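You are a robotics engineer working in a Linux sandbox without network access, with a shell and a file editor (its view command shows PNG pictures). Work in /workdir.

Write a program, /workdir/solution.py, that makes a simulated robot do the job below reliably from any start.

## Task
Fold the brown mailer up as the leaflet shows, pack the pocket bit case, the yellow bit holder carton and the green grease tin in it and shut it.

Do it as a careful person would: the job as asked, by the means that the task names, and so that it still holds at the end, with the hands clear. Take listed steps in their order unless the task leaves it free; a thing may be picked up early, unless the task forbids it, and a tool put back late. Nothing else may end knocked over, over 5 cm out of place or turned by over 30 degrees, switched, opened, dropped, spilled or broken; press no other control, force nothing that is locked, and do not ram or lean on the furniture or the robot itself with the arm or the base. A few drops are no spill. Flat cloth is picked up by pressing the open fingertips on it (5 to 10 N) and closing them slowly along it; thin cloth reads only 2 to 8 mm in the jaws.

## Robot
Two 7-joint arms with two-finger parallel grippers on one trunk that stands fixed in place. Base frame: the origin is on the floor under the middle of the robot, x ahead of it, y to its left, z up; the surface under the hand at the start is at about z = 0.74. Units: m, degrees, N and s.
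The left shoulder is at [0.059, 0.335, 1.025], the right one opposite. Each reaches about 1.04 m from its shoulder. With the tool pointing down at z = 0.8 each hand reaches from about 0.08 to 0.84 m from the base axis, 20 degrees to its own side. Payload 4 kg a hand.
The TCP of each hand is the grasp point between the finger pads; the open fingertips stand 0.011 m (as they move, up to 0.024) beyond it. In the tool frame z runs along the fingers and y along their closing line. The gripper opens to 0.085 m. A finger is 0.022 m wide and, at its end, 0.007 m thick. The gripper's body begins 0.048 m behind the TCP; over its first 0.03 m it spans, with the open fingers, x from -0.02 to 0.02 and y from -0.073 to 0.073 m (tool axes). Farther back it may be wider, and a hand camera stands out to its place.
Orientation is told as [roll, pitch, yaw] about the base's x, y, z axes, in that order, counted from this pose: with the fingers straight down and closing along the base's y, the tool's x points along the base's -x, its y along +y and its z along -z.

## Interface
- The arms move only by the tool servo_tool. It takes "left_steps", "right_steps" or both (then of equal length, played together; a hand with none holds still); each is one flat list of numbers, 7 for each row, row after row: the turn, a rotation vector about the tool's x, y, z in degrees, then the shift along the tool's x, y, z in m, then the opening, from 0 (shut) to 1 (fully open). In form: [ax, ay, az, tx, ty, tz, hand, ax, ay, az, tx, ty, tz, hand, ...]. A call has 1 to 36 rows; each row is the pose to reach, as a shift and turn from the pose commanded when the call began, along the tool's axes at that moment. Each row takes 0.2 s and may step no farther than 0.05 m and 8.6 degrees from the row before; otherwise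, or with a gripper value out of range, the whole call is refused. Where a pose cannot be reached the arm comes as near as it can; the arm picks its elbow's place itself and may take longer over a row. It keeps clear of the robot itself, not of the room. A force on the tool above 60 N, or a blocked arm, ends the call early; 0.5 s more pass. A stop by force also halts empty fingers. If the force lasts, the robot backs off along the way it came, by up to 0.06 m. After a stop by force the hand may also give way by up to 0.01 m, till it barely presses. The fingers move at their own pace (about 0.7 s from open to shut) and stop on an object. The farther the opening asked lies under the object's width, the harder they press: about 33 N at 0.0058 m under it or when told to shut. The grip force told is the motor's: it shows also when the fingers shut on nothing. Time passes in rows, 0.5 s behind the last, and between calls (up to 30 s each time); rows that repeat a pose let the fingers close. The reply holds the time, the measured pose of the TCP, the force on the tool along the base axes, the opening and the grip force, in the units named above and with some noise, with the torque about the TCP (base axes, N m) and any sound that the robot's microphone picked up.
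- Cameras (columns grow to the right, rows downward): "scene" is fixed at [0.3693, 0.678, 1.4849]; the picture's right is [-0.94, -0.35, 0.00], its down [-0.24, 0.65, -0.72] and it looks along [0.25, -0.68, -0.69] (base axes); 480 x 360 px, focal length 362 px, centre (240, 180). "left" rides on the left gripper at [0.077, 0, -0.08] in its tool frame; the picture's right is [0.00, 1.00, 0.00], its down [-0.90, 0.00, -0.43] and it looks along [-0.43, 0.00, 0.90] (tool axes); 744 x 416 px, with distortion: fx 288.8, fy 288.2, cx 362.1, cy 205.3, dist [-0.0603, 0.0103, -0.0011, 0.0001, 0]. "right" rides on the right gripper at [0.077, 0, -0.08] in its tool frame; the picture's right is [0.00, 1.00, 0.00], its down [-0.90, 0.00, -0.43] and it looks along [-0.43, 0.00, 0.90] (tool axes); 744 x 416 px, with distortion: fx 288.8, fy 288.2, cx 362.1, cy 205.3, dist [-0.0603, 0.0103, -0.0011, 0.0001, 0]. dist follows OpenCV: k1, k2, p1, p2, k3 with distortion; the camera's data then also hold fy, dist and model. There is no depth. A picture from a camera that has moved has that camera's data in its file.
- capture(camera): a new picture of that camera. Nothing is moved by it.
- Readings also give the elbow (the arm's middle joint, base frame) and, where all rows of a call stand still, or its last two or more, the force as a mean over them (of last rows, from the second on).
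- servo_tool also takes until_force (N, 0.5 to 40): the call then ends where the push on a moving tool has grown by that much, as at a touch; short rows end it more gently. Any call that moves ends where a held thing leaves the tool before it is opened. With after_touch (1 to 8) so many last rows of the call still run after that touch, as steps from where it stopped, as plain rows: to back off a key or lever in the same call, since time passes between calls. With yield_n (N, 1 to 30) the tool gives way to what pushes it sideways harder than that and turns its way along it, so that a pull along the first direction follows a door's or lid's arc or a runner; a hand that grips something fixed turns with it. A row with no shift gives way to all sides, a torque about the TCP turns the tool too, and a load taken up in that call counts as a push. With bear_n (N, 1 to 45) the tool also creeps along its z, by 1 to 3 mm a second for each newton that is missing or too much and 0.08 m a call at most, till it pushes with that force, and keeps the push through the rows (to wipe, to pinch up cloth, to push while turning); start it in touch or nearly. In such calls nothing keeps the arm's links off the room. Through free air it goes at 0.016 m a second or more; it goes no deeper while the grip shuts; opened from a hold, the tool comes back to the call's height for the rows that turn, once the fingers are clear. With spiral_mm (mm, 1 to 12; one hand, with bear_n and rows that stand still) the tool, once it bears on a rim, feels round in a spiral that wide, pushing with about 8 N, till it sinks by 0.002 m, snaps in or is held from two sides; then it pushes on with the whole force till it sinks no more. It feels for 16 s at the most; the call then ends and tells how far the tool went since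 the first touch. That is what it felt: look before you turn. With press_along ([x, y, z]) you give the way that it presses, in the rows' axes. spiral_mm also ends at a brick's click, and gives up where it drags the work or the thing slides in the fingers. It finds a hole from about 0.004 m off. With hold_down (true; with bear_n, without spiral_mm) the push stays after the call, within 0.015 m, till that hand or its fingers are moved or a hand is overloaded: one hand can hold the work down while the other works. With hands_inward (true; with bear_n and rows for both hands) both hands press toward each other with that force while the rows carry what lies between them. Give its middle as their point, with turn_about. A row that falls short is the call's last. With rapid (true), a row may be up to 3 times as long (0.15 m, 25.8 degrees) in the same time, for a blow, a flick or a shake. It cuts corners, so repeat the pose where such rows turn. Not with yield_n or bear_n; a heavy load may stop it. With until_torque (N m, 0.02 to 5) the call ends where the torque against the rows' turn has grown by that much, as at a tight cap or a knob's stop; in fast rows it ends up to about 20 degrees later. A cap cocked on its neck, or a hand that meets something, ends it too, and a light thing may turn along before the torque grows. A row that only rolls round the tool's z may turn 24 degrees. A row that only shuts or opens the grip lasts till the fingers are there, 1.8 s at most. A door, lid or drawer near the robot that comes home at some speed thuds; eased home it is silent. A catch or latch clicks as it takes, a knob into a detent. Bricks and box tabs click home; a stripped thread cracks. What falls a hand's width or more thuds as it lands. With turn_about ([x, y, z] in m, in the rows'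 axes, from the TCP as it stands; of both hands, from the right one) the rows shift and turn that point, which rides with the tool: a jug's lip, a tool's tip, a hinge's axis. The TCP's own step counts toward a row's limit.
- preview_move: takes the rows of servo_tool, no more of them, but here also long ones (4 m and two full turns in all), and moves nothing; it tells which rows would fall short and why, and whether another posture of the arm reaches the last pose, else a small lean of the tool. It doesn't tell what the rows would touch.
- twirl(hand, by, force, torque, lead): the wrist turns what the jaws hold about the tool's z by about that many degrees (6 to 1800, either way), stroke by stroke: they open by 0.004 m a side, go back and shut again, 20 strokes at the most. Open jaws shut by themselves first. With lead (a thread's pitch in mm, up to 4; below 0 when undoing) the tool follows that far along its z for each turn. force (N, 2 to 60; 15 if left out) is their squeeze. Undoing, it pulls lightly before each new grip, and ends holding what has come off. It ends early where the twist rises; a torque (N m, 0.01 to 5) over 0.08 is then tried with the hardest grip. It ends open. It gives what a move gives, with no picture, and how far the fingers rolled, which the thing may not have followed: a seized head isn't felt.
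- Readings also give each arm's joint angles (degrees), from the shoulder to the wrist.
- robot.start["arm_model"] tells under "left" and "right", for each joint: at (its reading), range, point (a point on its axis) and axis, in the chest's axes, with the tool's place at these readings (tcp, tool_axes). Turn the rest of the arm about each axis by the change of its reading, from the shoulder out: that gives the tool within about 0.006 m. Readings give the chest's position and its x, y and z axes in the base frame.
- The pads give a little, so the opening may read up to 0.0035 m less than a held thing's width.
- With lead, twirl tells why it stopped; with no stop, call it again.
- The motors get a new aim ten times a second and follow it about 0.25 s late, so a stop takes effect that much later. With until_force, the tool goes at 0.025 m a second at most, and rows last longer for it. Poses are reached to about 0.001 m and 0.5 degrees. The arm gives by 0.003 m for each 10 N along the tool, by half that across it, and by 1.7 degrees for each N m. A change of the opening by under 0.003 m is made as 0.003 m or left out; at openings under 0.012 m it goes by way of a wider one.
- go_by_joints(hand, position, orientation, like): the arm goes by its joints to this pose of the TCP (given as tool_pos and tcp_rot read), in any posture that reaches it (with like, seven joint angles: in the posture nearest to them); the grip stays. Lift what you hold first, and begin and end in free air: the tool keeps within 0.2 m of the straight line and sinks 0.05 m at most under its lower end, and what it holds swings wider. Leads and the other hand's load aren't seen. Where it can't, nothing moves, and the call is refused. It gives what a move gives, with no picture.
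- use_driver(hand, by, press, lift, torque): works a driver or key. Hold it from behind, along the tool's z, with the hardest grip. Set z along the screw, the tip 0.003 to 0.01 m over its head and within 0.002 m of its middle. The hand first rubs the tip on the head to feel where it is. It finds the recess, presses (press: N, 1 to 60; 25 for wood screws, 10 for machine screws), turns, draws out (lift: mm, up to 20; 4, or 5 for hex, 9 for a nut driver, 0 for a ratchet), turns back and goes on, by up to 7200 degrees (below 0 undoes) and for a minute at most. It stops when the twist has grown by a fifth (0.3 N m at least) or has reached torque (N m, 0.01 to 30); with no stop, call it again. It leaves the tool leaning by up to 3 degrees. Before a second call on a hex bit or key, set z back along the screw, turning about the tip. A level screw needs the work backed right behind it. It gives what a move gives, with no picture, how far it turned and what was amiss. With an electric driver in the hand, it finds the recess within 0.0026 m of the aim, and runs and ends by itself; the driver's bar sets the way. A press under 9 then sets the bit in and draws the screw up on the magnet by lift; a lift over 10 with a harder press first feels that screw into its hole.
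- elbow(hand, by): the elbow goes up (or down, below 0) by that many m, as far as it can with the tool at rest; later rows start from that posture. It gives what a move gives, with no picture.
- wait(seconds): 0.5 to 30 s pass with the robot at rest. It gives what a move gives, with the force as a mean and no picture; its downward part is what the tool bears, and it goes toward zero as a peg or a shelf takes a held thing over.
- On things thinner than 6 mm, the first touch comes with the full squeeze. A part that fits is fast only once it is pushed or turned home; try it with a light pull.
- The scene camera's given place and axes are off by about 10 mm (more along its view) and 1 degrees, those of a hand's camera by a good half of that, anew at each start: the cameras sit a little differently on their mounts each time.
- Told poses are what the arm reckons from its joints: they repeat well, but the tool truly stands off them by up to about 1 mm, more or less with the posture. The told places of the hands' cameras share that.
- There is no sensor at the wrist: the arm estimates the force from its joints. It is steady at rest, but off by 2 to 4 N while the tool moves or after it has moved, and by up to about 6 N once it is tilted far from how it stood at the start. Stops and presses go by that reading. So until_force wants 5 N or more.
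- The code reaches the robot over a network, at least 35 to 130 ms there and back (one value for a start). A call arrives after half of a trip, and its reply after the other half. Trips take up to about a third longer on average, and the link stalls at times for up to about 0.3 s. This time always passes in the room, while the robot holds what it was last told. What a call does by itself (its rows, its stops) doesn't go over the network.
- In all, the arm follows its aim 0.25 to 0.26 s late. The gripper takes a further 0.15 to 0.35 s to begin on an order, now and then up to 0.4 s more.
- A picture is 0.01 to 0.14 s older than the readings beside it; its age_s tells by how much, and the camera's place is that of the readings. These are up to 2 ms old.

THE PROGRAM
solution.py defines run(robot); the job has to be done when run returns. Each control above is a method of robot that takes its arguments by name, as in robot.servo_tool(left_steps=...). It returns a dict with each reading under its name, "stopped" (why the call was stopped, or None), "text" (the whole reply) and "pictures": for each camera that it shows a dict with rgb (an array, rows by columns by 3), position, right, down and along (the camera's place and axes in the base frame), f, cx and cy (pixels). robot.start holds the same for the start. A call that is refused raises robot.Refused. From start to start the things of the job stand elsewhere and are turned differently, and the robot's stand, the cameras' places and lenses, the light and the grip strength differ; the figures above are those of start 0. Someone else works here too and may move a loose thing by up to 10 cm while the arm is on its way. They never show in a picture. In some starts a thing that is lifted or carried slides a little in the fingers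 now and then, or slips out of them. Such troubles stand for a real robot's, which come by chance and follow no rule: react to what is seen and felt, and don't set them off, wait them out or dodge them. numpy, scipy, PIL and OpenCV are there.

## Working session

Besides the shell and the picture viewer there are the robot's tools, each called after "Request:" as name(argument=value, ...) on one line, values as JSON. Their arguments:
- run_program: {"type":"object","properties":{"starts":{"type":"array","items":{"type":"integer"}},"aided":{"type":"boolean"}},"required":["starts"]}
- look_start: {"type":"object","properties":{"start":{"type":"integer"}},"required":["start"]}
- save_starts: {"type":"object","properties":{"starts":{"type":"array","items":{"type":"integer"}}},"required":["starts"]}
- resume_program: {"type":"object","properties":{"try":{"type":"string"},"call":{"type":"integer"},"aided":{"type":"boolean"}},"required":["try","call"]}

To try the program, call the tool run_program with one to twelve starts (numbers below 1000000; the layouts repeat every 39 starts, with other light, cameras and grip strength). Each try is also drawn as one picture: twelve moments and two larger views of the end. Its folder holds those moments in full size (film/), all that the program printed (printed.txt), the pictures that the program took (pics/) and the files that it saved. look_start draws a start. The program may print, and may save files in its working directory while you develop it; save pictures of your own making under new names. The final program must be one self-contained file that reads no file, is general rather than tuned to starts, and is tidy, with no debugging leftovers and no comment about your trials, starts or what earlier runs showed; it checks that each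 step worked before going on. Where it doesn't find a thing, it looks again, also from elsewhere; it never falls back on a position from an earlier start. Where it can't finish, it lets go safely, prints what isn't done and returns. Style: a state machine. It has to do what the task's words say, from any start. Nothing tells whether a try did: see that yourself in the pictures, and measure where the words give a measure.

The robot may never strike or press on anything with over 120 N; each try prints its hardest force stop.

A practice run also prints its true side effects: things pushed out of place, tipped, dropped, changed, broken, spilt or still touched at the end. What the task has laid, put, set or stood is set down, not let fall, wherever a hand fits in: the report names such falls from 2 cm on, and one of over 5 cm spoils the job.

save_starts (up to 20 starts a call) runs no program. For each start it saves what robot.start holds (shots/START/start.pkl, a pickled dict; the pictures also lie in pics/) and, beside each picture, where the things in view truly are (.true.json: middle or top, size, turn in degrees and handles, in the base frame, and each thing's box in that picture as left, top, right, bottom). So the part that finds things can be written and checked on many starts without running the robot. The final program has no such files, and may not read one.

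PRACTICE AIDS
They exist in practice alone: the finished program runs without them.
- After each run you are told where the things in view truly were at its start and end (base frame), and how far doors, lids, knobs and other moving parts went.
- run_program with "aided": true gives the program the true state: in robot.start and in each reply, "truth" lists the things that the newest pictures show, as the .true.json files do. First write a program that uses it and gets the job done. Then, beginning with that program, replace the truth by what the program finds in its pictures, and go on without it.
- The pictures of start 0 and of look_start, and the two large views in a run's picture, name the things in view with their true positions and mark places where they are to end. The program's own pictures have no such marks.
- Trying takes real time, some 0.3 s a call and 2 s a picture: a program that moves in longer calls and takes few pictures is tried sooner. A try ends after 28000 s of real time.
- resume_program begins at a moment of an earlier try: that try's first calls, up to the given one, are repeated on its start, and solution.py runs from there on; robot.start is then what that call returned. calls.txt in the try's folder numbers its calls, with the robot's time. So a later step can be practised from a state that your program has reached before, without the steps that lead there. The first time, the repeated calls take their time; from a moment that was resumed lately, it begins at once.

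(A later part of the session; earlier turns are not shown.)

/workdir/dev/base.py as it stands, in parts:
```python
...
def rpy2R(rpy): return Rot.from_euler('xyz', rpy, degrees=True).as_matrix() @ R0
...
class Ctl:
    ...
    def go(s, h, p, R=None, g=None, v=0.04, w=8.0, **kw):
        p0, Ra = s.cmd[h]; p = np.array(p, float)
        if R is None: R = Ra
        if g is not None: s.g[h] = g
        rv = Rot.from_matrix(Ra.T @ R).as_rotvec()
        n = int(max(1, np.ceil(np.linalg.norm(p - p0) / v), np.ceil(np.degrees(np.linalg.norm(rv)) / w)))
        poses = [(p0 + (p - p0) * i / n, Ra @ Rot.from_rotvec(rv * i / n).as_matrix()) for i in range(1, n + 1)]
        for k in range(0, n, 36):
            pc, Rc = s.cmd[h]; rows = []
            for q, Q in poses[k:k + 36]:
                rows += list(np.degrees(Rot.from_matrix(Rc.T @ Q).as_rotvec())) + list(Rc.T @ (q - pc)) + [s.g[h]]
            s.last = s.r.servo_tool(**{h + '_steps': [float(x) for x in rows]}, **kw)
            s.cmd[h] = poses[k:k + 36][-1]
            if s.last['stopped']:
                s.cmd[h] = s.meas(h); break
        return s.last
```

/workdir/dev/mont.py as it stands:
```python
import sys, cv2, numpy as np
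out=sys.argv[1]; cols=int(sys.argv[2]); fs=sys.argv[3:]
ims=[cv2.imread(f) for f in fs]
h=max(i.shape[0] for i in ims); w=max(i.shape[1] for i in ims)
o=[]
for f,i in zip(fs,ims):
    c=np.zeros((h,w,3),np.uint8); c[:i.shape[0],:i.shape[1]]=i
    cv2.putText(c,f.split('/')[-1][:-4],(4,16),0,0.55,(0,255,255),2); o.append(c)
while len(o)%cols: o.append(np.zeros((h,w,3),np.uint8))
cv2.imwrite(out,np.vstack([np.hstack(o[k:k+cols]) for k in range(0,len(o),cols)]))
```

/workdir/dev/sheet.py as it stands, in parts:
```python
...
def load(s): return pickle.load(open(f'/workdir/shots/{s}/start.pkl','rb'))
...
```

View /workdir/view/m.png

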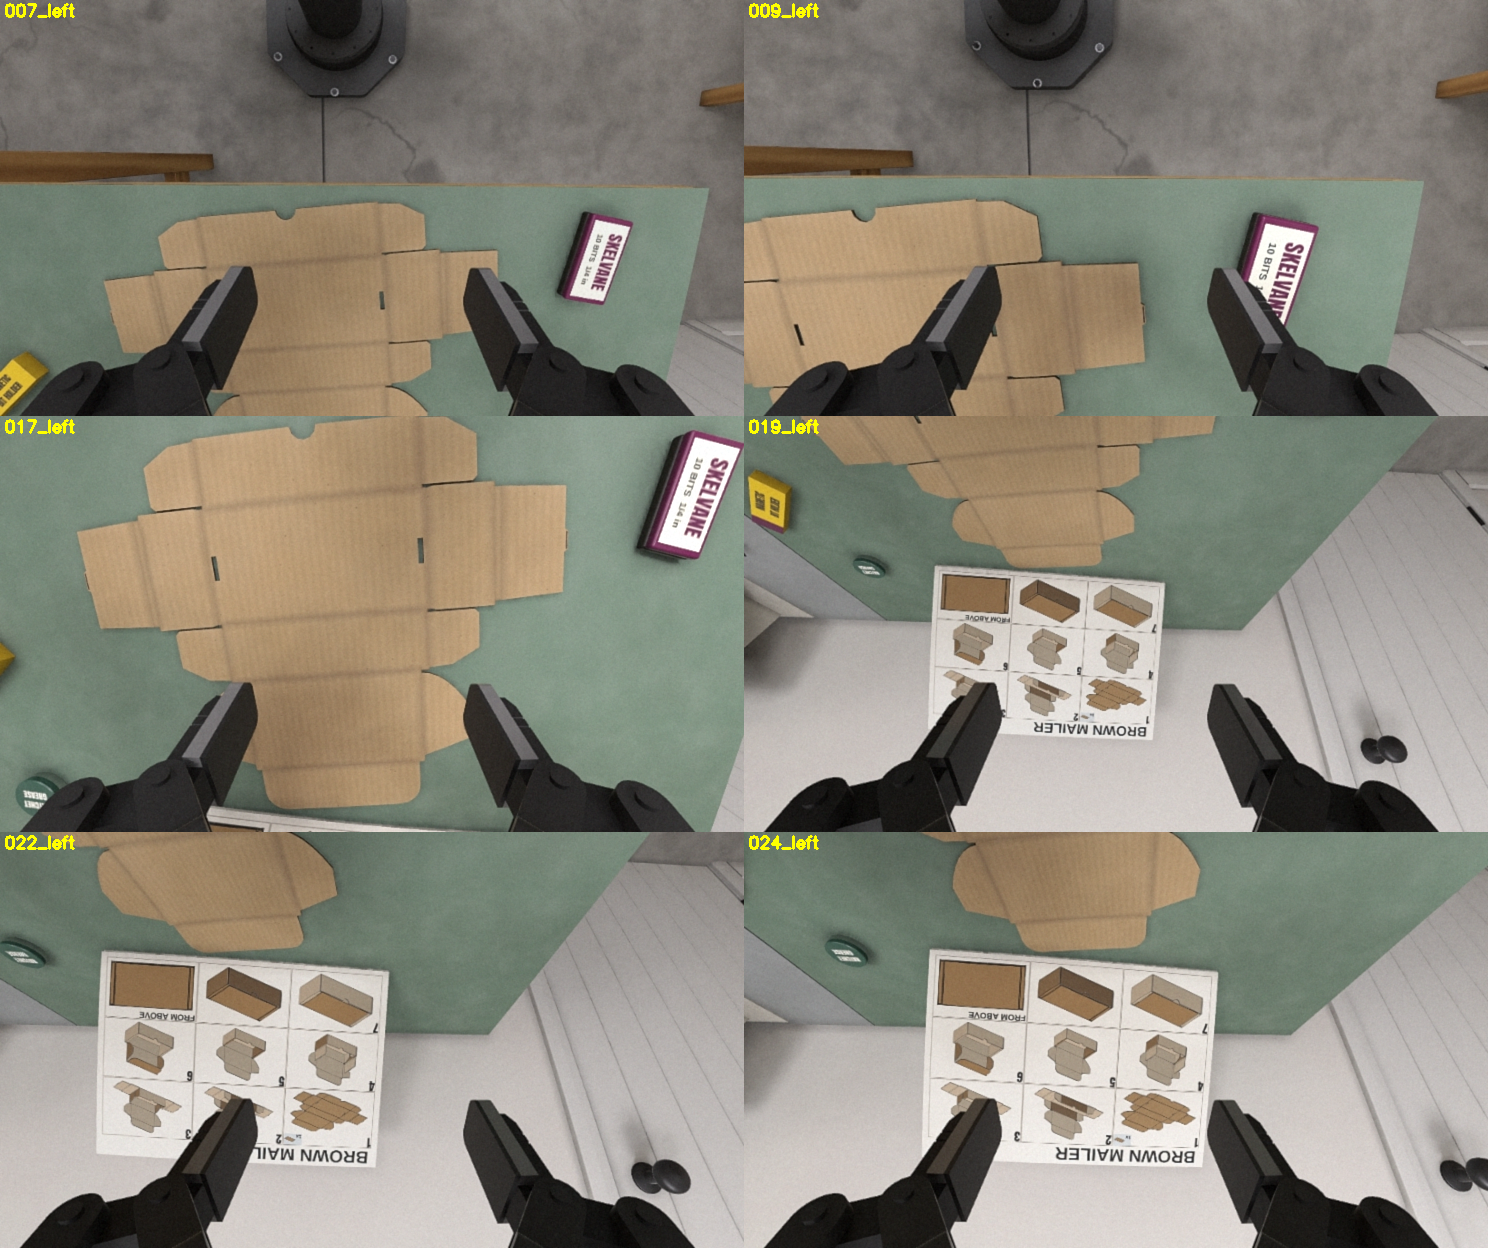

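```bash
cd /workdir; cat > dev/cam.py <<'E'
import numpy as np, cv2, json
def loadpic(path):
    d=json.load(open(path[:-4]+'.json')); d['rgb']=cv2.imread(path)[:,:,::-1].copy()
    for k in ('position','right','down','along'): d[k]=np.array(d[k])
    return d
def Kd(p):
    K=np.array([[p['f'],0,p['cx']],[0,p.get('fy',p['f']),p['cy']],[0,0,1.]])
    return K,np.array(p.get('dist',np.zeros(5)),float)
def axes(p): return np.array([p['right'],p['down'],p['along']])
def project(p,X):
    X=np.asarray(X,float); c=(X.reshape(-1,3)-p['position'])@axes(p).T
    K,d=Kd(p); z=np.maximum(c[:,2],1e-4); x=c[:,0]/z; y=c[:,1]/z; r2=x*x+y*y
    f=1+d[0]*r2+d[1]*r2*r2+d[4]*r2**3
    xd=x*f+2*d[2]*x*y+d[3]*(r2+2*x*x); yd=y*f+d[2]*(r2+2*y*y)+2*d[3]*x*y
    return np.stack([K[0,0]*xd+K[0,2],K[1,1]*yd+K[1,2]],1).reshape(X.shape[:-1]+(2,))
def ray(p,uv):
    K,d=Kd(p); n=cv2.undistortPoints(np.array(uv,float).reshape(-1,1,2),K,d).reshape(-1,2)
    v=np.c_[n,np.ones(len(n))]@axes(p); return v/np.linalg.norm(v,axis=1)[:,None]
def onz(p,uv,z):
    v=ray(p,uv); return p['position']+v*((z-p['position'][2])/v[:,2])[:,None]
def tri(ps,uvs):
    A=np.zeros((3,3)); b=np.zeros(3)
    for p,uv in zip(ps,uvs):
        v=ray(p,uv)[0]; M=np.eye(3)-np.outer(v,v); A+=M; b+=M@p['position']
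    return np.linalg.solve(A,b)
def warp(p,X):
    uv=project(p,X).astype(np.float32)
    return cv2.remap(p['rgb'],uv[...,0],uv[...,1],cv2.INTER_CUBIC)
E
python3 - <<'E'
import sys; sys.path.insert(0,'dev')
from cam import *
P='runs/003_start0/pics/'
a,b,c=[loadpic(P+n+'_left.png') for n in ('019','022','024')]
for uvs in ([(934-744,566-416),(103,951-832),(931-744,950-832)],[(1164-744,582-416),(389,970-832),(1218-744,970-832)],[(1152-744,739-416),(375,1166-832),(1202-744,1166-832)],[(928-744,729-416),(97,1153-832),(923-744,1153-832)]):
    print(tri([a,b,c],uvs).round(3))
for p in (a,b,c): print(p['position'])
E
```

```text
[ 0.855 -0.182  0.742]
[0.887 0.238 0.747]
[1.036 0.223 1.007]
[ 1.002 -0.196  1.004]
[0.4478 0.1335 1.0643]
[0.5546 0.2017 1.0349]
[0.5562 0.0732 1.0367]
```

```bash
cd /workdir; python3 - <<'E'
s=open('dev/base.py').read()
s=s.replace("if s.last['stopped']:","if s.last['stopped'] or 'out of reach' in s.last['text']:\n                print('STOP', s.last['stopped'], [l for l in s.last['text'].split('\\n') if 'reach' in l])")
open('dev/base.py','w').write(s)
E
cat dev/base.py > solution.py; cat >> solution.py <<'E'
def run(robot):
    c = Ctl(robot)
    def cap(cam): return robot.capture(camera=cam)
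    A=np.array([0.855,-0.182,0.742]);B=np.array([0.887,0.238,0.742]);D=np.array([1.002,-0.196,1.004])
    n=np.cross(B-A,D-A); n/=np.linalg.norm(n)
    R=rpy2R([0,-34.5,-4.4])
    for v in (0.72,0.45,0.2):
        for u in (0.83,0.5,0.17):
            P=A+(B-A)*u+(D-A)*v+np.array([0.008,0,0.015])
            cam=P-n*0.15
            c.go('left', cam-R@np.array([0.077,0,-0.08]), R); cap('left')
    c.go('left',[0.6,0.1,0.95],rpy2R([0,0,0]))
    for p in ([0.6,0.02,0.88],[0.7,0.02,0.88],[0.58,0.14,0.8],[0.6,-0.11,0.8],[0.52,0.1,0.79],[0.52,-0.05,0.79],[0.68,0.1,0.79],[0.68,-0.05,0.79],[0.77,0.1,0.80],[0.77,-0.03,0.80]):
        c.go('left', p); cap('left')
    c.go('left',[0.6,0.1,0.95],rpy2R([0,0,0]))
E
```

```text
(no output)
```

Request:
run_program(starts=[0], aided=true)

```text
start 0: the program ran to its end; ended at 39 s after 40 calls; force stops 0; side effects: none; picture: runs/004_start0/film.png
truly, at the start (base frame, m): brown mailer middle [0.589, 0.017, 0.741], turned -85.0 degrees; pocket bit case middle [0.532, 0.337, 0.748], turned -11.0 degrees; brown mailer inside top [0.593, 0.018, 0.743], turned -85.0 degrees; yellow bit holder carton middle [0.712, -0.355, 0.748], turned 133.0 degrees; green grease tin middle [0.851, -0.303, 0.748], turned -95.0 degrees; brown mailer left inner wall middle [0.572, 0.208, 0.741], turned to -0.0 degrees (shut 90.0, open 0.0); brown mailer left front ear middle [0.5, 0.127, 0.741], turned to -0.0 degrees (shut 90.0, open 0.0); brown mailer left wall top middle [0.575, 0.176, 0.741], turned to -0.0 degrees (shut 90.0, open 0.0); brown mailer left outer wall middle [0.578, 0.144, 0.741], turned to -0.0 degrees (shut 90.0, open 0.0); brown mailer left back ear middle [0.657, 0.141, 0.741], turned to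 0.0 degrees (shut 90.0, open 0.0); brown mailer front wall middle [0.509, 0.01, 0.741], turned to 0.0 degrees (shut 90.0, open 0.0); brown mailer right inner wall middle [0.607, -0.173, 0.741], turned to -0.0 degrees (shut 90.0, open 0.0); orange stubby screwdriver middle [0.579, -0.505, 0.753], turned 7.0 degrees; brown mailer right wall top middle [0.604, -0.142, 0.741], turned to -0.0 degrees (shut 90.0, open 0.0); brown mailer right front ear middle [0.521, -0.107, 0.741], turned to -0.0 degrees (shut 90.0, open 0.0); brown mailer back wall middle [0.67, 0.025, 0.741], turned to -0.0 degrees (shut 90.0, open 0.0)
truly, at the end (base frame, m): brown mailer middle [0.589, 0.017, 0.741], turned -85.0 degrees; pocket bit case middle [0.532, 0.337, 0.748], turned -11.0 degrees; brown mailer inside top [0.593, 0.018, 0.743], turned -85.0 degrees; yellow bit holder carton middle [0.712, -0.355, 0.748], turned 133.0 degrees; green grease tin middle [0.851, -0.303, 0.748], turned -95.0 degrees; brown mailer left outer wall middle [0.578, 0.144, 0.741], turned to -0.0 degrees (shut 90.0, open 0.0); brown mailer left back ear middle [0.657, 0.141, 0.741], turned to 0.0 degrees (shut 90.0, open 0.0); brown mailer left wall top middle [0.575, 0.176, 0.741], turned to -0.0 degrees (shut 90.0, open 0.0); brown mailer left front ear middle [0.5, 0.127, 0.741], turned to -0.0 degrees (shut 90.0, open 0.0); brown mailer back wall middle [0.67, 0.025, 0.741], turned to -0.0 degrees (shut 90.0, open 0.0); brown mailer left inner wall middle [0.572, 0.208, 0.741], turned to -0.0 degrees (shut 90.0, open 0.0); brown mailer front wall middle [0.509, 0.01, 0.741], turned to 0.0 degrees (shut 90.0, open 0.0); brown mailer left lid wing middle [0.738, 0.14, 0.741], turned to 0.0 degrees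 (shut 90.0, open 0.0); brown mailer lid middle [0.748, 0.032, 0.741], turned to -0.0 degrees (shut 90.0, open 0.0); brown mailer right back ear middle [0.679, -0.092, 0.741], turned to 0.0 degrees (shut 90.0, open 0.0); brown mailer right outer wall middle [0.601, -0.11, 0.741], turned to -0.0 degrees (shut 90.0, open 0.0)
truly, parts that move: brown mailer left inner wall turns from 90 (shut) to 0 (open) degrees: -0 at the start, -0 to -0 on the way, -0 at the end; brown mailer left front ear turns from 90 (shut) to 0 (open) degrees: -0 at the start, -0 to -0 on the way, -0 at the end; brown mailer left wall top turns from 90 (shut) to 0 (open) degrees: -0 at the start, -0 to -0 on the way, -0 at the end; brown mailer left outer wall turns from 90 (shut) to 0 (open) degrees: -0 at the start, -0 to -0 on the way, -0 at the end; brown mailer left back ear turns from 90 (shut) to 0 (open) degrees: 0 at the start, 0 to 0 on the way, 0 at the end; brown mailer front wall turns from 90 (shut) to 0 (open) degrees: 0 at the start, 0 to 0 on the way, 0 at the end; brown mailer right inner wall turns from 90 (shut) to 0 (open) degrees: -0 at the start, -0 to -0 on the way, -0 at the end; brown mailer right wall top turns from 90 (shut) to 0 (open) degrees: -0 at the start, -0 to -0 on the way, -0 at the end
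STOP None ['left hand out of reach, approached as far as the arm can: row 10 (row 10: joint 4 at its end (1 is at the shoulder); short by 0.015 m and 1.0 degrees)']
STOP None ['left hand out of reach, approached as far as the arm can: row 1 (row 1: joint 4 at its end (1 is at the shoulder); short by 0.027 m and 1.0 degrees)']
STOP None ['left hand out of reach, approached as far as the arm can: row 1 (row 1: joint 4 at its end (1 is at the shoulder); short by 0.025 m and 0.0 degrees)']
STOP None ['left hand out of reach, approached as far as the arm can: row 2 (row 2: joint 4 at its end (1 is at the shoulder); short by 0.035 m and 0.0 degrees)']
STOP None ['left hand out of reach, approached as far as the arm can: row 1 (row 1: joint 4 at its end (1 is at the shoulder); short by 0.022 m and 0.0 degrees)']
STOP None ['left hand out of reach, approached as far as the arm can: row 2 (row 2: joint 4 at its end (1 is at the shoulder); short by 0.019 m and 0.0 degrees)']
STOP None ['left hand out of reach, approached as far as the arm can: row 4 (row 4: joint 4 at its end (1 is at the shoulder); short by 0.024 m and 0.0 degrees)']
STOP None ['left hand out of reach, approached as far as the arm can: row 1 (row 1: joint 4 at its end (1 is at the shoulder); short by 0.026 m and 0.0 degrees)']
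```

```bash
cd /workdir; ls runs/004_start0/pics/*left.png; python3 - <<'E'
import sys,glob; sys.path.insert(0,'dev')
from cam import *
fs=sorted(glob.glob('runs/004_start0/pics/*left.png'))[1:10]
A=np.array([0.855,-0.182,0.742]);B=np.array([0.887,0.238,0.742]);D=np.array([1.002,-0.196,1.004])
out=[]
k=0
for v in (0.72,0.45,0.2):
    row=[]
    for u in (0.83,0.5,0.17):
        p=loadpic(fs[k]);k+=1
        uu,vv=np.meshgrid(np.linspace(u+0.19,u-0.19,640),np.linspace(v+0.17,v-0.19,440))
        X=A+(B-A)*uu[...,None]+(D-A)*vv[...,None]
        row.append(warp(p,X))
    out.append(np.hstack(row))
cv2.imwrite('view/leaflet.png',np.vstack(out)[:,:,::-1])
E
```

```text
runs/004_start0/pics/000_left.png
runs/004_start0/pics/002_left.png
runs/004_start0/pics/004_left.png
runs/004_start0/pics/007_left.png
runs/004_start0/pics/009_left.png
runs/004_start0/pics/011_left.png
runs/004_start0/pics/013_left.png
runs/004_start0/pics/016_left.png
runs/004_start0/pics/018_left.png
runs/004_start0/pics/020_left.png
runs/004_start0/pics/024_left.png
runs/004_start0/pics/026_left.png
runs/004_start0/pics/029_left.png
runs/004_start0/pics/031_left.png
runs/004_start0/pics/033_left.png
runs/004_start0/pics/036_left.png
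runs/004_start0/pics/038_left.png
runs/004_start0/pics/040_left.png
runs/004_start0/pics/043_left.png
runs/004_start0/pics/045_left.png
```

View /workdir/view/leaflet.png

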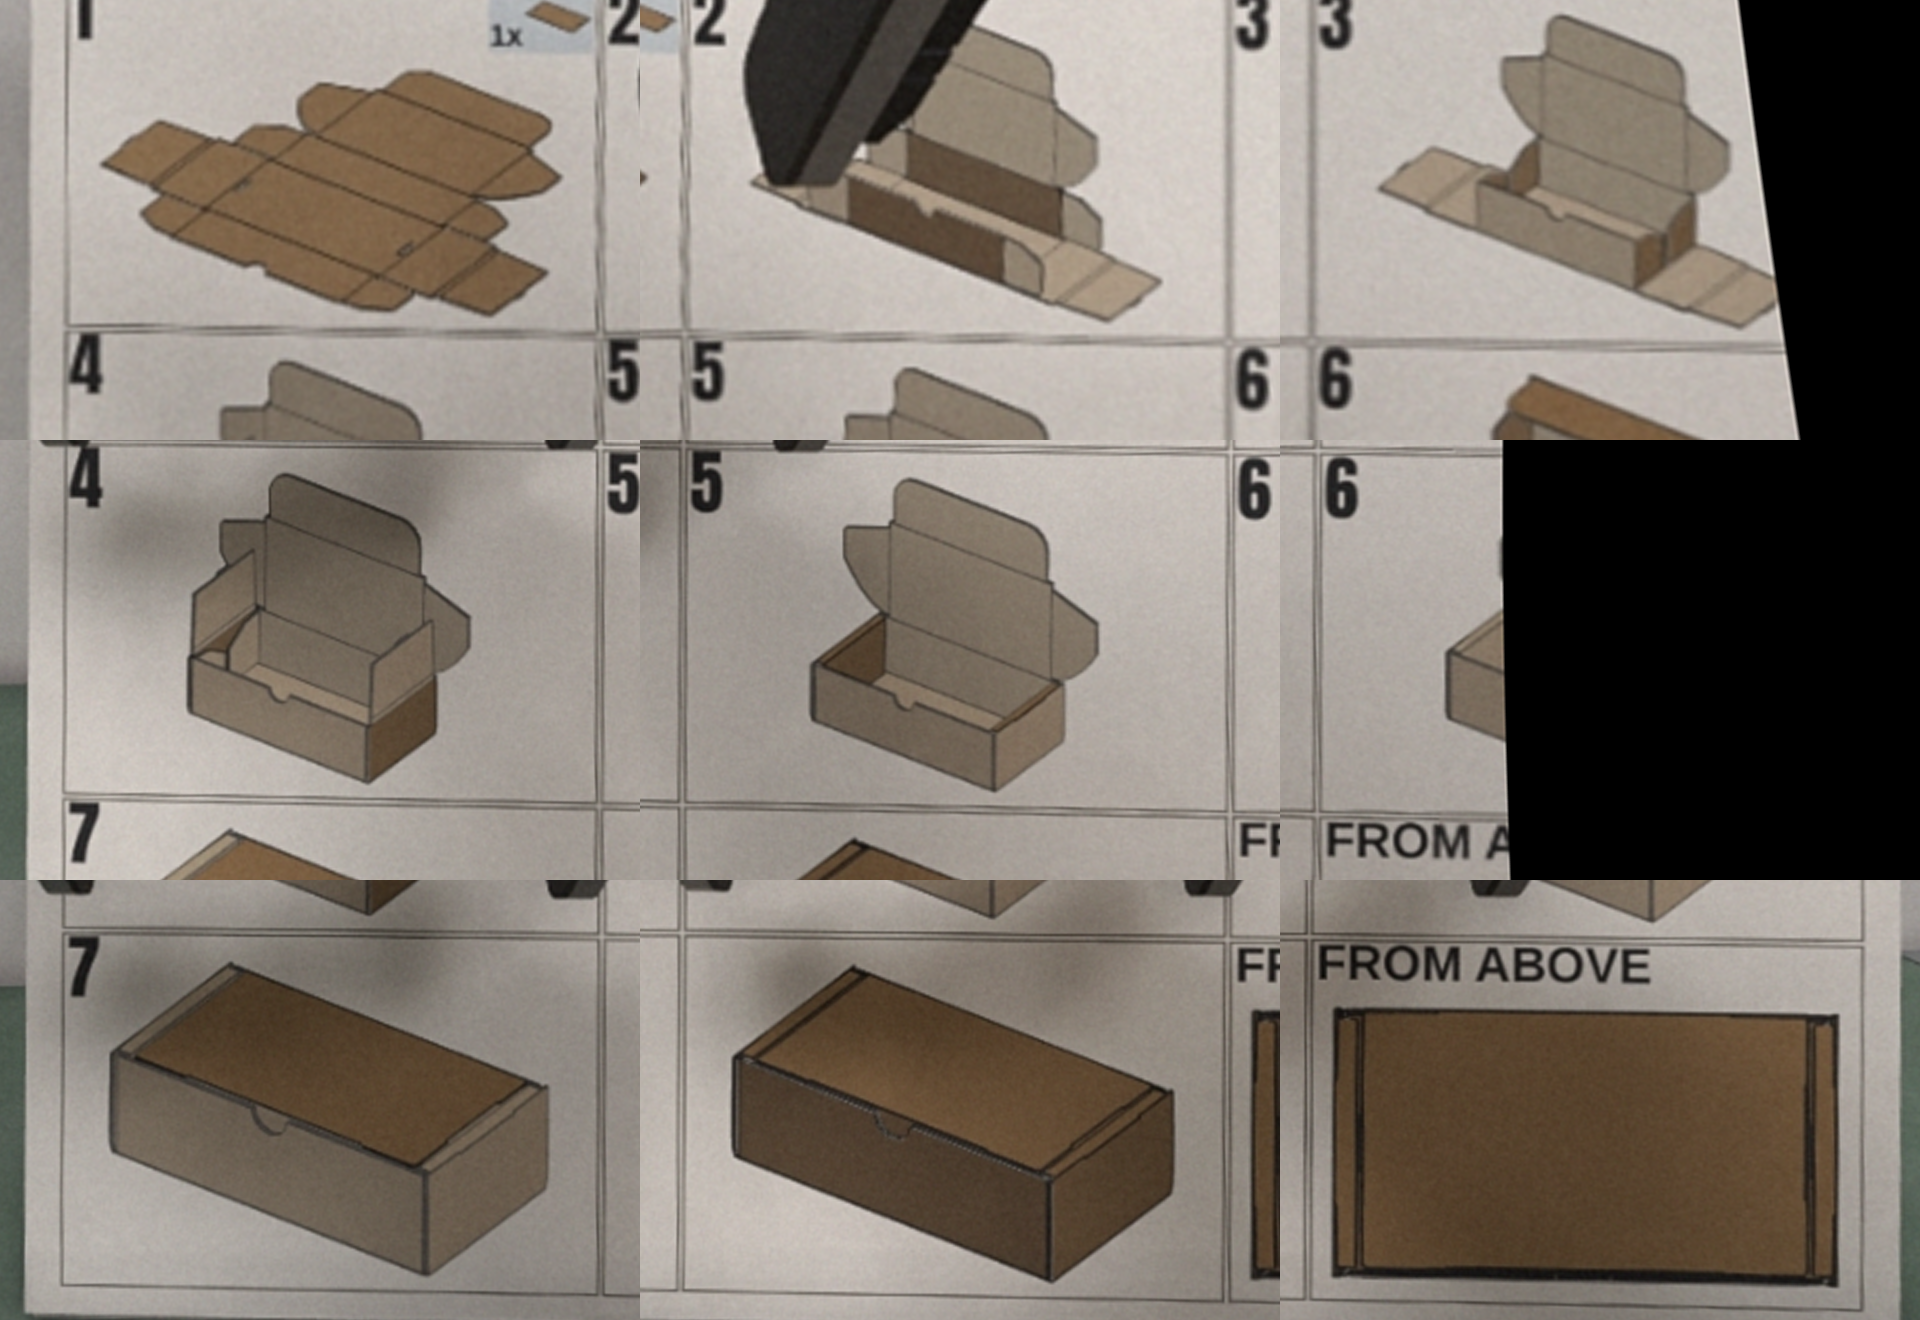

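```bash
cd /workdir; python3 - <<'E'
import sys,glob,pickle; sys.path.insert(0,'dev')
from cam import *
# true pivots in mailer frame, averaged across starts
import collections
acc=collections.defaultdict(list)
for s in range(39):
    th={}
    for f in glob.glob(f'shots/{s}/pics/*.true.json'):
        for t in json.load(open(f))['things']: th[t['name']]=t
    m=th['brown mailer']; a=np.radians(m['yaw'])
    # refine yaw using far apart centres
    if 'brown mailer left inner wall' in th and 'brown mailer right inner wall' in th:
        d=np.array(th['brown mailer right inner wall']['centre'])-th['brown mailer left inner wall']['centre']; a=np.arctan2(d[1],d[0])
    ex=np.array([np.cos(a),np.sin(a),0]); ey=np.array([-np.sin(a),np.cos(a),0])
    c=np.array(m['centre'])
    for n,t in th.items():
        if 'mailer' in n and 'moves' in t:
            f=lambda q:[(q-c)@ex,(q-c)@ey]
            acc[n].append(f(np.array(t['centre']))+f(np.array(t['pivot']))+(f(np.array(t['handles'][0])) if 'handles' in t else [0,0])+t['shut_open'])
for n,v in sorted(acc.items()):
    v=np.array(v); print(f'{n:36s}',len(v),(v.mean(0)[:6]*1000).round(1),v.mean(0)[6:],(v.std(0)[:6]*1000).max().round(2))
E
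python3 - <<'E'
import sys,glob,pickle; sys.path.insert(0,'/workdir/dev')
from cam import *
fs=sorted(glob.glob('/workdir/runs/004_start0/pics/*left.png'))[10:]
a=np.radians(-85.0);ex=np.array([np.cos(a),np.sin(a),0]); ey=np.array([-np.sin(a),np.cos(a),0]);c=np.array([0.589,0.017,0.743])
S=3.5
xx,yy=np.meshgrid(np.arange(-240,240,1/S),np.arange(280,-130,-1/S))
X=c+xx[...,None]*ex/1000+yy[...,None]*ey/1000
for k in (0,1):
    p=loadpic(fs[k]); print(p['position'])
    im=warp(p,X)[:,:,::-1].copy()
    for x in range(-240,240,20):
        cv2.line(im,(int((x+240)*S),0),(int((x+240)*S),12),(0,255,255),1); cv2.putText(im,str(x),(int((x+240)*S)-10,25),0,0.4,(0,255,255),1)
    for y in range(-120,280,20):
        cv2.line(im,(0,int((280-y)*S)),(12,int((280-y)*S)),(0,255,255),1); cv2.putText(im,str(y),(14,int((280-y)*S)+4),0,0.4,(0,255,255),1)
    cv2.imwrite(f'/workdir/view/ortho{k}.png',im)
E
```

```text
brown mailer back wall               14 [-0.1 80.8 -0.2 51.6  0.   0. ] [90.  0.] 0.45
brown mailer front wall              29 [  0.  -80.2   0.  -51.4   0.    0. ] [90.  0.] 0.45
brown mailer left back ear           35 [-117.3   79.   -94.9   81.3 -134.4   75.3] [90.  0.] 0.49
brown mailer left front ear          38 [-117.4  -78.9  -94.9  -81.2 -134.4  -75.3] [90.  0.] 0.53
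brown mailer left inner wall         38 [-1.913e+02  1.000e-01 -1.631e+02  0.000e+00 -2.122e+02  1.000e-01] [90.  0.] 0.56
brown mailer left lid wing           19 [-108.2  159.7  -87.   157.9 -128.   170.2] [90.  0.] 0.55
brown mailer left outer wall         39 [-127.5    0.   -98.3    0.     0.     0. ] [90.  0.] 0.52
brown mailer left wall top           39 [-159.8    0.  -156.3    0.     0.     0. ] [90.  0.] 0.61
brown mailer lid                     8 [-0.000e+00  1.597e+02 -1.000e-01  1.098e+02  0.000e+00  0.000e+00] [90.  0.] 0.55
brown mailer right back ear          20 [117.5  79.1  95.   81.4 134.4  75.2] [90.  0.] 0.48
brown mailer right front ear         29 [117.3 -79.   94.9 -81.2 134.4 -75.2] [90.  0.] 0.5
brown mailer right inner wall        35 [1.913e+02 2.000e-01 1.631e+02 0.000e+00 2.122e+02 1.000e-01] [90.  0.] 0.47
brown mailer right lid wing          8 [108.  160.1  87.  157.9 127.8 170.2] [90.  0.] 0.61
brown mailer right outer wall        26 [ 1.275e+02 -0.000e+00  9.830e+01  1.000e-01  0.000e+00  0.000e+00] [90.  0.] 0.43
brown mailer right wall top          34 [1.599e+02 1.000e-01 1.563e+02 0.000e+00 0.000e+00 0.000e+00] [90.  0.] 0.43
brown mailer tuck flap               2 [ -0.4 234.6  -0.3 209.6  -0.6 252.3] [90.  0.] 0.43
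[0.5222 0.0192 0.9589]
[0.6222 0.0194 0.9588]
```

View /workdir/view/ortho0.png

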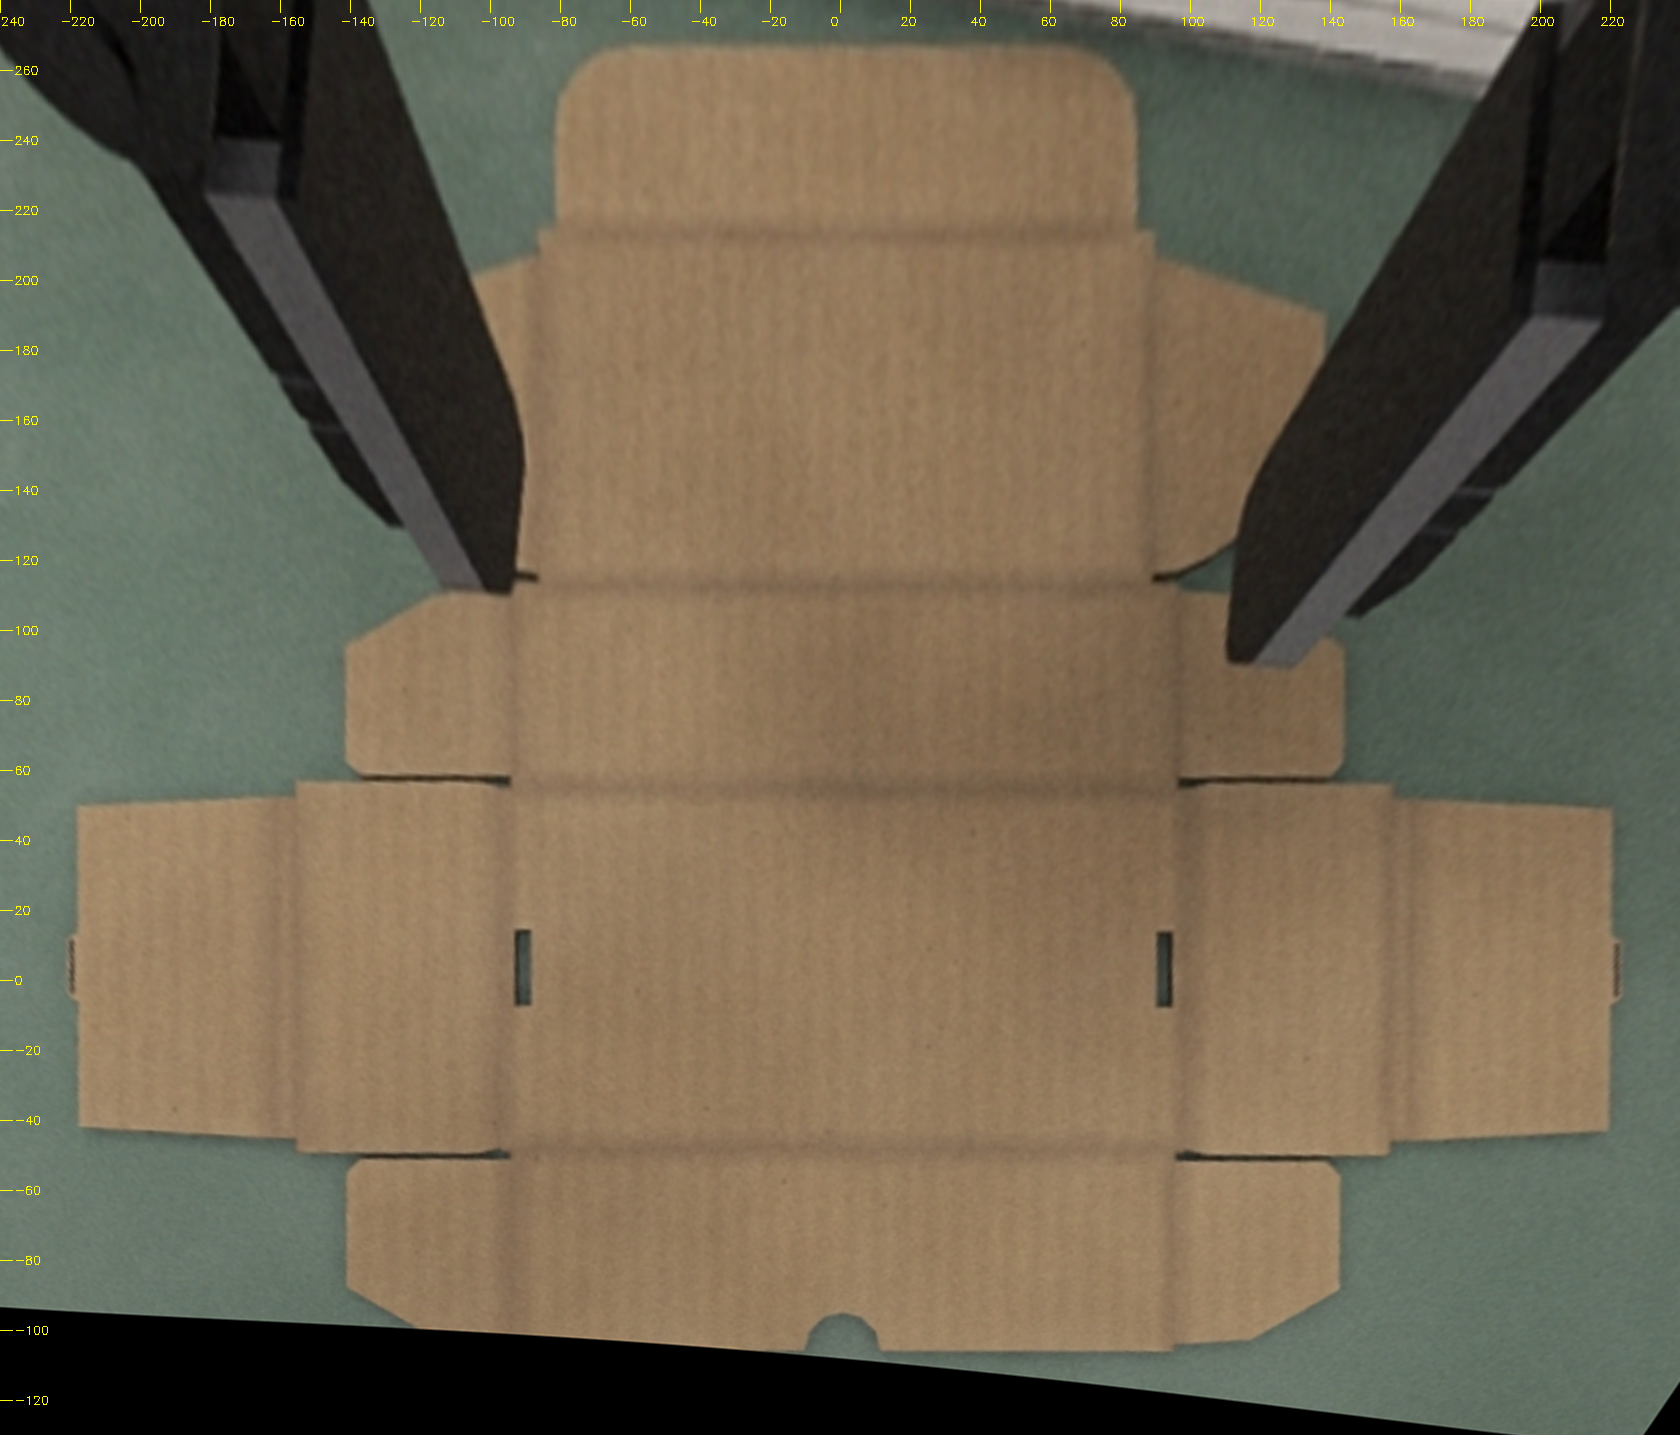

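```bash
cd /workdir
cat > dev/base.py <<'E'
import numpy as np, cv2, json, pickle, time
from scipy.spatial.transform import Rotation as Rot
R0 = np.diag([-1.0, 1.0, -1.0])
HANDS = ('left', 'right')
def rpy2R(rpy): return Rot.from_euler('xyz', rpy, degrees=True).as_matrix() @ R0
def R2rpy(R): return Rot.from_matrix(R @ R0).as_euler('xyz', degrees=True)
def rot(ax, deg): return Rot.from_euler(ax, deg, degrees=True).as_matrix()
def V(*a): return np.array(a, float)
SHORT = {'front wall':'F','back wall':'B','lid':'LID','tuck flap':'T','left front ear':'lfe','left back ear':'lbe','right front ear':'rfe','right back ear':'rbe','left outer wall':'lo','left wall top':'lt','left inner wall':'li','right outer wall':'ro','right wall top':'rt','right inner wall':'ri','left lid wing':'lw','right lid wing':'rw'}
class Ctl:
    def __init__(s, robot):
        s.r = robot; s.last = robot.start; s.log = []
        s.cmd = {h: s.meas(h) for h in HANDS}
        s.g = {h: min(1.0, robot.start[h + '_width'] / 0.085) for h in HANDS}
        for h in HANDS:
            if s.g[h] < 0.03: s.g[h] = 0.0
    def meas(s, h): return np.array(s.last[h + '_tool_pos']), rpy2R(s.last[h + '_tcp_rot'])
    def things(s):
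        t = s.last.get('truth', [])
        if isinstance(t, dict): t = t.get('things', t)
        return {x['name']: x for x in t}
    def show(s, tag=''):
        th = s.things(); m = th.get('brown mailer')
        a = ' '.join(f"{v}={th['brown mailer '+k]['now']:.0f}" for k, v in SHORT.items() if 'brown mailer ' + k in th and abs(th['brown mailer '+k]['now'])>0.6)
        print(f"{tag} t={s.last['t']:.0f} FL={s.last['left_force']} FR={s.last['right_force']}", (m['centre'], m['yaw'], m['tilt']) if m else None, a)
    def cap(s, cam):
        s.last = s.r.capture(camera=cam); return s.last['pictures'][cam]
    def play(s, paths, **kw):
        n = max(len(p) for p in paths.values())
        for k in range(0, n, 36):
            args = {}; end = {}
            for h, path in paths.items():
                path = path + [path[-1]] * (n - len(path)); pc, Rc = s.cmd[h]; rows = []
                for q, Q, g in path[k:k + 36]:
                    rows += list(np.degrees(Rot.from_matrix(Rc.T @ Q).as_rotvec())) + list(Rc.T @ (q - pc)) + [g]
                args[h + '_steps'] = [round(float(x), 6) for x in rows]; end[h] = (q, Q); s.g[h] = g
            s.last = s.r.servo_tool(**args, **kw)
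            short = [l for l in s.last['text'].split('\n') if 'reach' in l]
            s.cmd.update(end)
            if s.last['stopped'] or short or 'bear_n' in kw:
                if s.last['stopped'] or short: print('STOP', s.last['stopped'], short)
                for h in paths: s.cmd[h] = s.meas(h)
                if s.last['stopped'] or short: break
        return s.last
    def line(s, a, b, v=0.04, w=8.0, n=1):
        (p0, Ra, g0), (p, R, g) = a, b
        rv = Rot.from_matrix(Ra.T @ R).as_rotvec()
        n = int(max(n, np.ceil(np.linalg.norm(p - p0) / v - 1e-6), np.ceil(np.degrees(np.linalg.norm(rv)) / w - 1e-6)))
        return [(p0 + (p - p0) * i / n, Ra @ Rot.from_rotvec(rv * i / n).as_matrix(), g0 + (g - g0) * i / n) for i in range(1, n + 1)]
    def path(s, h, ways, v=0.04, w=8.0):
        a = (*s.cmd[h], s.g[h]); out = []
        for b in ways:
            b = tuple(x if x is not None else y for x, y in zip(b, a))
            out += s.line(a, b, v, w); a = b
        return out
    def go(s, h, p=None, R=None, g=None, v=0.04, w=8.0, **kw):
        return s.play({h: s.path(h, [(None if p is None else np.array(p, float), R, g)], v, w)}, **kw)
E
cat dev/base.py > solution.py; cat >> solution.py <<'E'
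def run(robot):
    c = Ctl(robot)
    m = c.things()['brown mailer']; O = V(*m['centre'][:2], 0.74); M = rot('z', m['yaw'])
    P = lambda x, y, z: O + M @ V(x, y, z) / 1000
    def T(yaw, tx=0, ty=0): return M @ rot('y', tx) @ rot('x', -ty) @ rot('z', yaw + 90) @ R0
    tip = lambda p, R: p - R[:, 2] * 0.024
    def err(h):
        p, R = c.meas(h); print(' err', h, ((p - c.cmd[h][0]) * 1000).round(1), np.degrees(Rot.from_matrix(R @ c.cmd[h][1].T).as_rotvec()).round(1), 'tip', (M.T @ (p + R[:, 2] * 0.024 - O) * 1000).round(1), c.last[h + '_width'])
    Rr = T(90, 30)
    c.go('right', tip(P(50, 0, 40), Rr), Rr, 0.0); err('right')
    c.go('right', tip(P(50, 0, 15), Rr)); err('right')
    r = c.go('right', tip(P(50, 0, -3), Rr), v=0.001, until_force=6); print(r['text']); err('right')
    r = c.play({'right': [(*c.cmd['right'], 0.0)] * 5}, bear_n=15, hold_down=True, press_along=list(map(float, Rr.T @ V(0, 0, -1)))); print(r['text']); err('right')
    Rl = T(90)
    c.go('left', tip(P(-50, -120, 100), Rl), Rl, 0.0); err('left')
    c.go('left', tip(P(-50, -120, 8), Rl), Rl, 0.0); err('left')
    r = c.go('left', tip(P(-50, -120, -5), Rl), v=0.0005, until_force=6); err('left'); c.show()
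    z0 = c.meas('left')[0][2]
    p = c.cmd['left'][0] + V(0, 0, 0.002); c.go('left', p); err('left'); c.show()
    r = c.go('left', p + M @ V(0, 0.010, 0), v=0.0004, until_force=6); err('left'); c.show()
    c.cap('scene'); c.show('cap')
    p0 = c.cmd['left'][0].copy()
    for a in (10, 20, 30):
        c.go('left', p0 + M @ V(0, 0.0575 * (1 - np.cos(np.radians(a))) + 0.001, 0.0575 * np.sin(np.radians(a))), v=0.003); err('left'); c.show(a)
    c.cap('scene'); c.show('cap')
    c.cap('left'); c.cap('right'); c.show('cap')
E
```

```text
(no output)
```

Request:
run_program(starts=[22], aided=true)

```text
start 22: the program crashed; ended at 24 s after 10 calls; force stops 0; side effects: mailer is still touched; mailer front is still touched; picture: runs/005_start22/film.png
truly, at the start (base frame, m): brown mailer middle [0.541, -0.007, 0.741], turned -106.0 degrees; pocket bit case middle [0.654, 0.299, 0.748], turned 17.0 degrees; brown mailer inside top [0.545, -0.008, 0.743], turned -106.0 degrees; yellow bit holder carton middle [0.497, -0.328, 0.748], turned -71.0 degrees; green grease tin middle [0.611, -0.317, 0.748], turned -60.0 degrees; brown mailer left front ear middle [0.497, 0.127, 0.741], turned to -0.0 degrees (shut 90.0, open 0.0); brown mailer left outer wall middle [0.576, 0.115, 0.741], turned to -0.0 degrees (shut 90.0, open 0.0); brown mailer left wall top middle [0.585, 0.146, 0.741], turned to -0.0 degrees (shut 90.0, open 0.0); brown mailer left inner wall middle [0.593, 0.177, 0.741], turned to -0.0 degrees (shut 90.0, open 0.0); brown mailer left back ear middle [0.649, 0.084, 0.741], turned to 0.0 degrees (shut 90.0, open 0.0); brown mailer front wall middle [0.464, 0.015, 0.741], turned to 0.0 degrees (shut 90.0, open 0.0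); brown mailer back wall middle [0.619, -0.029, 0.741], turned to -0.0 degrees (shut 90.0, open 0.0); brown mailer left lid wing middle [0.724, 0.053, 0.741], turned to 0.0 degrees (shut 90.0, open 0.0); brown mailer right inner wall middle [0.489, -0.191, 0.741], turned to -0.0 degrees (shut 90.0, open 0.0); brown mailer right wall top middle [0.497, -0.161, 0.741], turned to -0.0 degrees (shut 90.0, open 0.0); brown mailer lid middle [0.694, -0.051, 0.741], turned to -0.0 degrees (shut 90.0, open 0.0)
truly, at the end (base frame, m): brown mailer middle [0.541, -0.007, 0.741], turned -106.0 degrees; pocket bit case middle [0.654, 0.299, 0.748], turned 17.0 degrees; brown mailer inside top [0.545, -0.008, 0.743], turned -106.0 degrees; yellow bit holder carton middle [0.497, -0.328, 0.748], turned -71.0 degrees; green grease tin middle [0.611, -0.317, 0.748], turned -60.0 degrees; brown mailer front wall middle [0.464, 0.015, 0.741], turned to -0.0 degrees (shut 90.0, open 0.0); brown mailer right outer wall middle [0.506, -0.13, 0.742], turned to 0.0 degrees (shut 90.0, open 0.0); brown mailer left front ear middle [0.497, 0.128, 0.742], turned to 0.0 degrees (shut 90.0, open 0.0); brown mailer right back ear middle [0.585, -0.142, 0.742], turned to 0.0 degrees (shut 90.0, open 0.0); brown mailer right front ear middle [0.433, -0.098, 0.741], turned to 0.0 degrees (shut 90.0, open 0.0); brown mailer right wall top middle [0.497, -0.161, 0.742], turned to -0.0 degrees (shut 90.0, open 0.0); brown mailer back wall middle [0.619, -0.029, 0.741], turned to 0.0 degrees (shut 90.0, open 0.0); brown mailer right inner wall middle [0.489, -0.191, 0.742], turned to -0.0 degrees (shut 90.0, open 0.0); brown mailer left outer wall middle [0.576, 0.116, 0.742], turned to 0.0 degrees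 (shut 90.0, open 0.0); brown mailer left wall top middle [0.585, 0.147, 0.742], turned to -0.0 degrees (shut 90.0, open 0.0); brown mailer right lid wing middle [0.665, -0.155, 0.742], turned to 0.0 degrees (shut 90.0, open 0.0)
truly, parts that move: brown mailer left front ear turns from 90 (shut) to 0 (open) degrees: -0 at the start, -0 to -0 on the way, 0 at the end; brown mailer left outer wall turns from 90 (shut) to 0 (open) degrees: -0 at the start, -0 to -0 on the way, 0 at the end; brown mailer left wall top turns from 90 (shut) to 0 (open) degrees: -0 at the start, -0 to -0 on the way, -0 at the end; brown mailer left inner wall turns from 90 (shut) to 0 (open) degrees: -0 at the start, -0 to -0 on the way, -0 at the end; brown mailer left back ear turns from 90 (shut) to 0 (open) degrees: 0 at the start, 0 to 0 on the way, 0 at the end; brown mailer front wall turns from 90 (shut) to 0 (open) degrees: 0 at the start, 0 to 0 on the way, -0 at the end; brown mailer back wall turns from 90 (shut) to 0 (open) degrees: -0 at the start, -0 to -0 on the way, 0 at the end; brown mailer left lid wing turns from 90 (shut) to 0 (open) degrees: 0 at the start, 0 to 0 on the way, 0 at the end
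0.] [0. 0. 0.] tip [50.   0.3  8.2] 0.0
t: 7.9
left_tool_pos: [0.5295, 0.1215, 1.0161]
left_tcp_rot: [0.0, 0.0, 0.1]
left_force: [-0.3, -0.4, -0.2]
left_mean force: [-0.23, -0.46, -0.26]
left_ft_torque: [0.07, 0.01, 0.09]
left_width: 0.085
left_finger_force: 0.1
left_joint angles: [4.4, 33.8, -35.5, 71.8, 19.1, 80.2, 141.5]
left_elbow: [0.2911, 0.3188, 1.377]
right_tool_pos: [0.5243, -0.0665, 0.7686]
right_tcp_rot: [-0.3, -30.3, 74.3]
right_force: [-0.8, -4.9, 15.4]
right_mean force: [-0.46, -4.57, 12.97]
right_still pressing with: 15
right_ft_torque: [0.22, 0.43, 0.06]
right_width: 0.0
right_finger_force: 29.6
right_joint angles: [-24.6, 74.7, -72.5, 107.4, 83.7, 39.1, 173.3]
right_elbow: [0.4239, -0.5069, 1.1409]
right joints allow a turn about the tool's z of: [360.0, 0.0]
chest position: [-0.0003, -0.0, 1.0247]
chest axes: [[1.0, 0.0, 0.0003], [0.0, 1.0, 0.0], [-0.0003, 0.0, 1.0]]
 err right [0. 0. 0.] [0. 0. 0.] tip [49.7  0.4  7.9] 0.0
 err left [-0.4  0.1 -0.2] [0.2 0.2 0.1] tip [ -50.  -120.5   99.8] 0.0
 err left [ 0.1 -0.2 -0.1] [ 0.2  0.2 -0.1] tip [ -49.8 -120.     7.9] 0.0
STOP stopped in row 23 (left hand): the force on the tool changed by as much as was asked; the commanded pose now lies on the row's line, as far along as the tool got []
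 err left [0. 0. 0.] [0. 0. 0.] tip [-4.97e+01 -1.21e+02 -1.00e-01] 0.0
 t=17 FL=[-0.3, 1.8, -0.4] FR=[-0.7, -4.7, 15.4] ([0.541, -0.007, 0.741], -106.0, 0) 
 err left [ 1.3  0.1 -0.2] [-0.1 -0.1 -0. ] tip [ -50.2 -119.7    1.7] 0.0
 t=18 FL=[0.9, 2.0, -0.9] FR=[-0.3, -4.6, 15.6] ([0.541, -0.007, 0.741], -106.0, 0) 
STOP stopped in row 25 (left hand): the force on the tool changed by as much as was asked; the commanded pose now lies on the row's line, as far along as the tool got []
 err left [0. 0. 0.] [0. 0. 0.] tip [ -49.9 -110.5    2.8] 0.0
 t=24 FL=[-1.8, 1.3, 2.2] FR=[-0.4, -4.4, 15.0] ([0.541, -0.007, 0.741], -106.0, 0) 
Traceback (most recent call last):
  File "solution.py", line 78, in run
    c.cap('scene'); c.show('cap')
                    ~~~~~~^^^^^^^
  File "solution.py", line 25, in show
    print(f"{tag} t={s.last['t']:.0f} FL={s.last['left_force']} FR={s.last['right_force']}", (m['centre'], m['yaw'], m['tilt']) if m else None, a)
                     ~~~~~~^^^^^
KeyError: 't'
```

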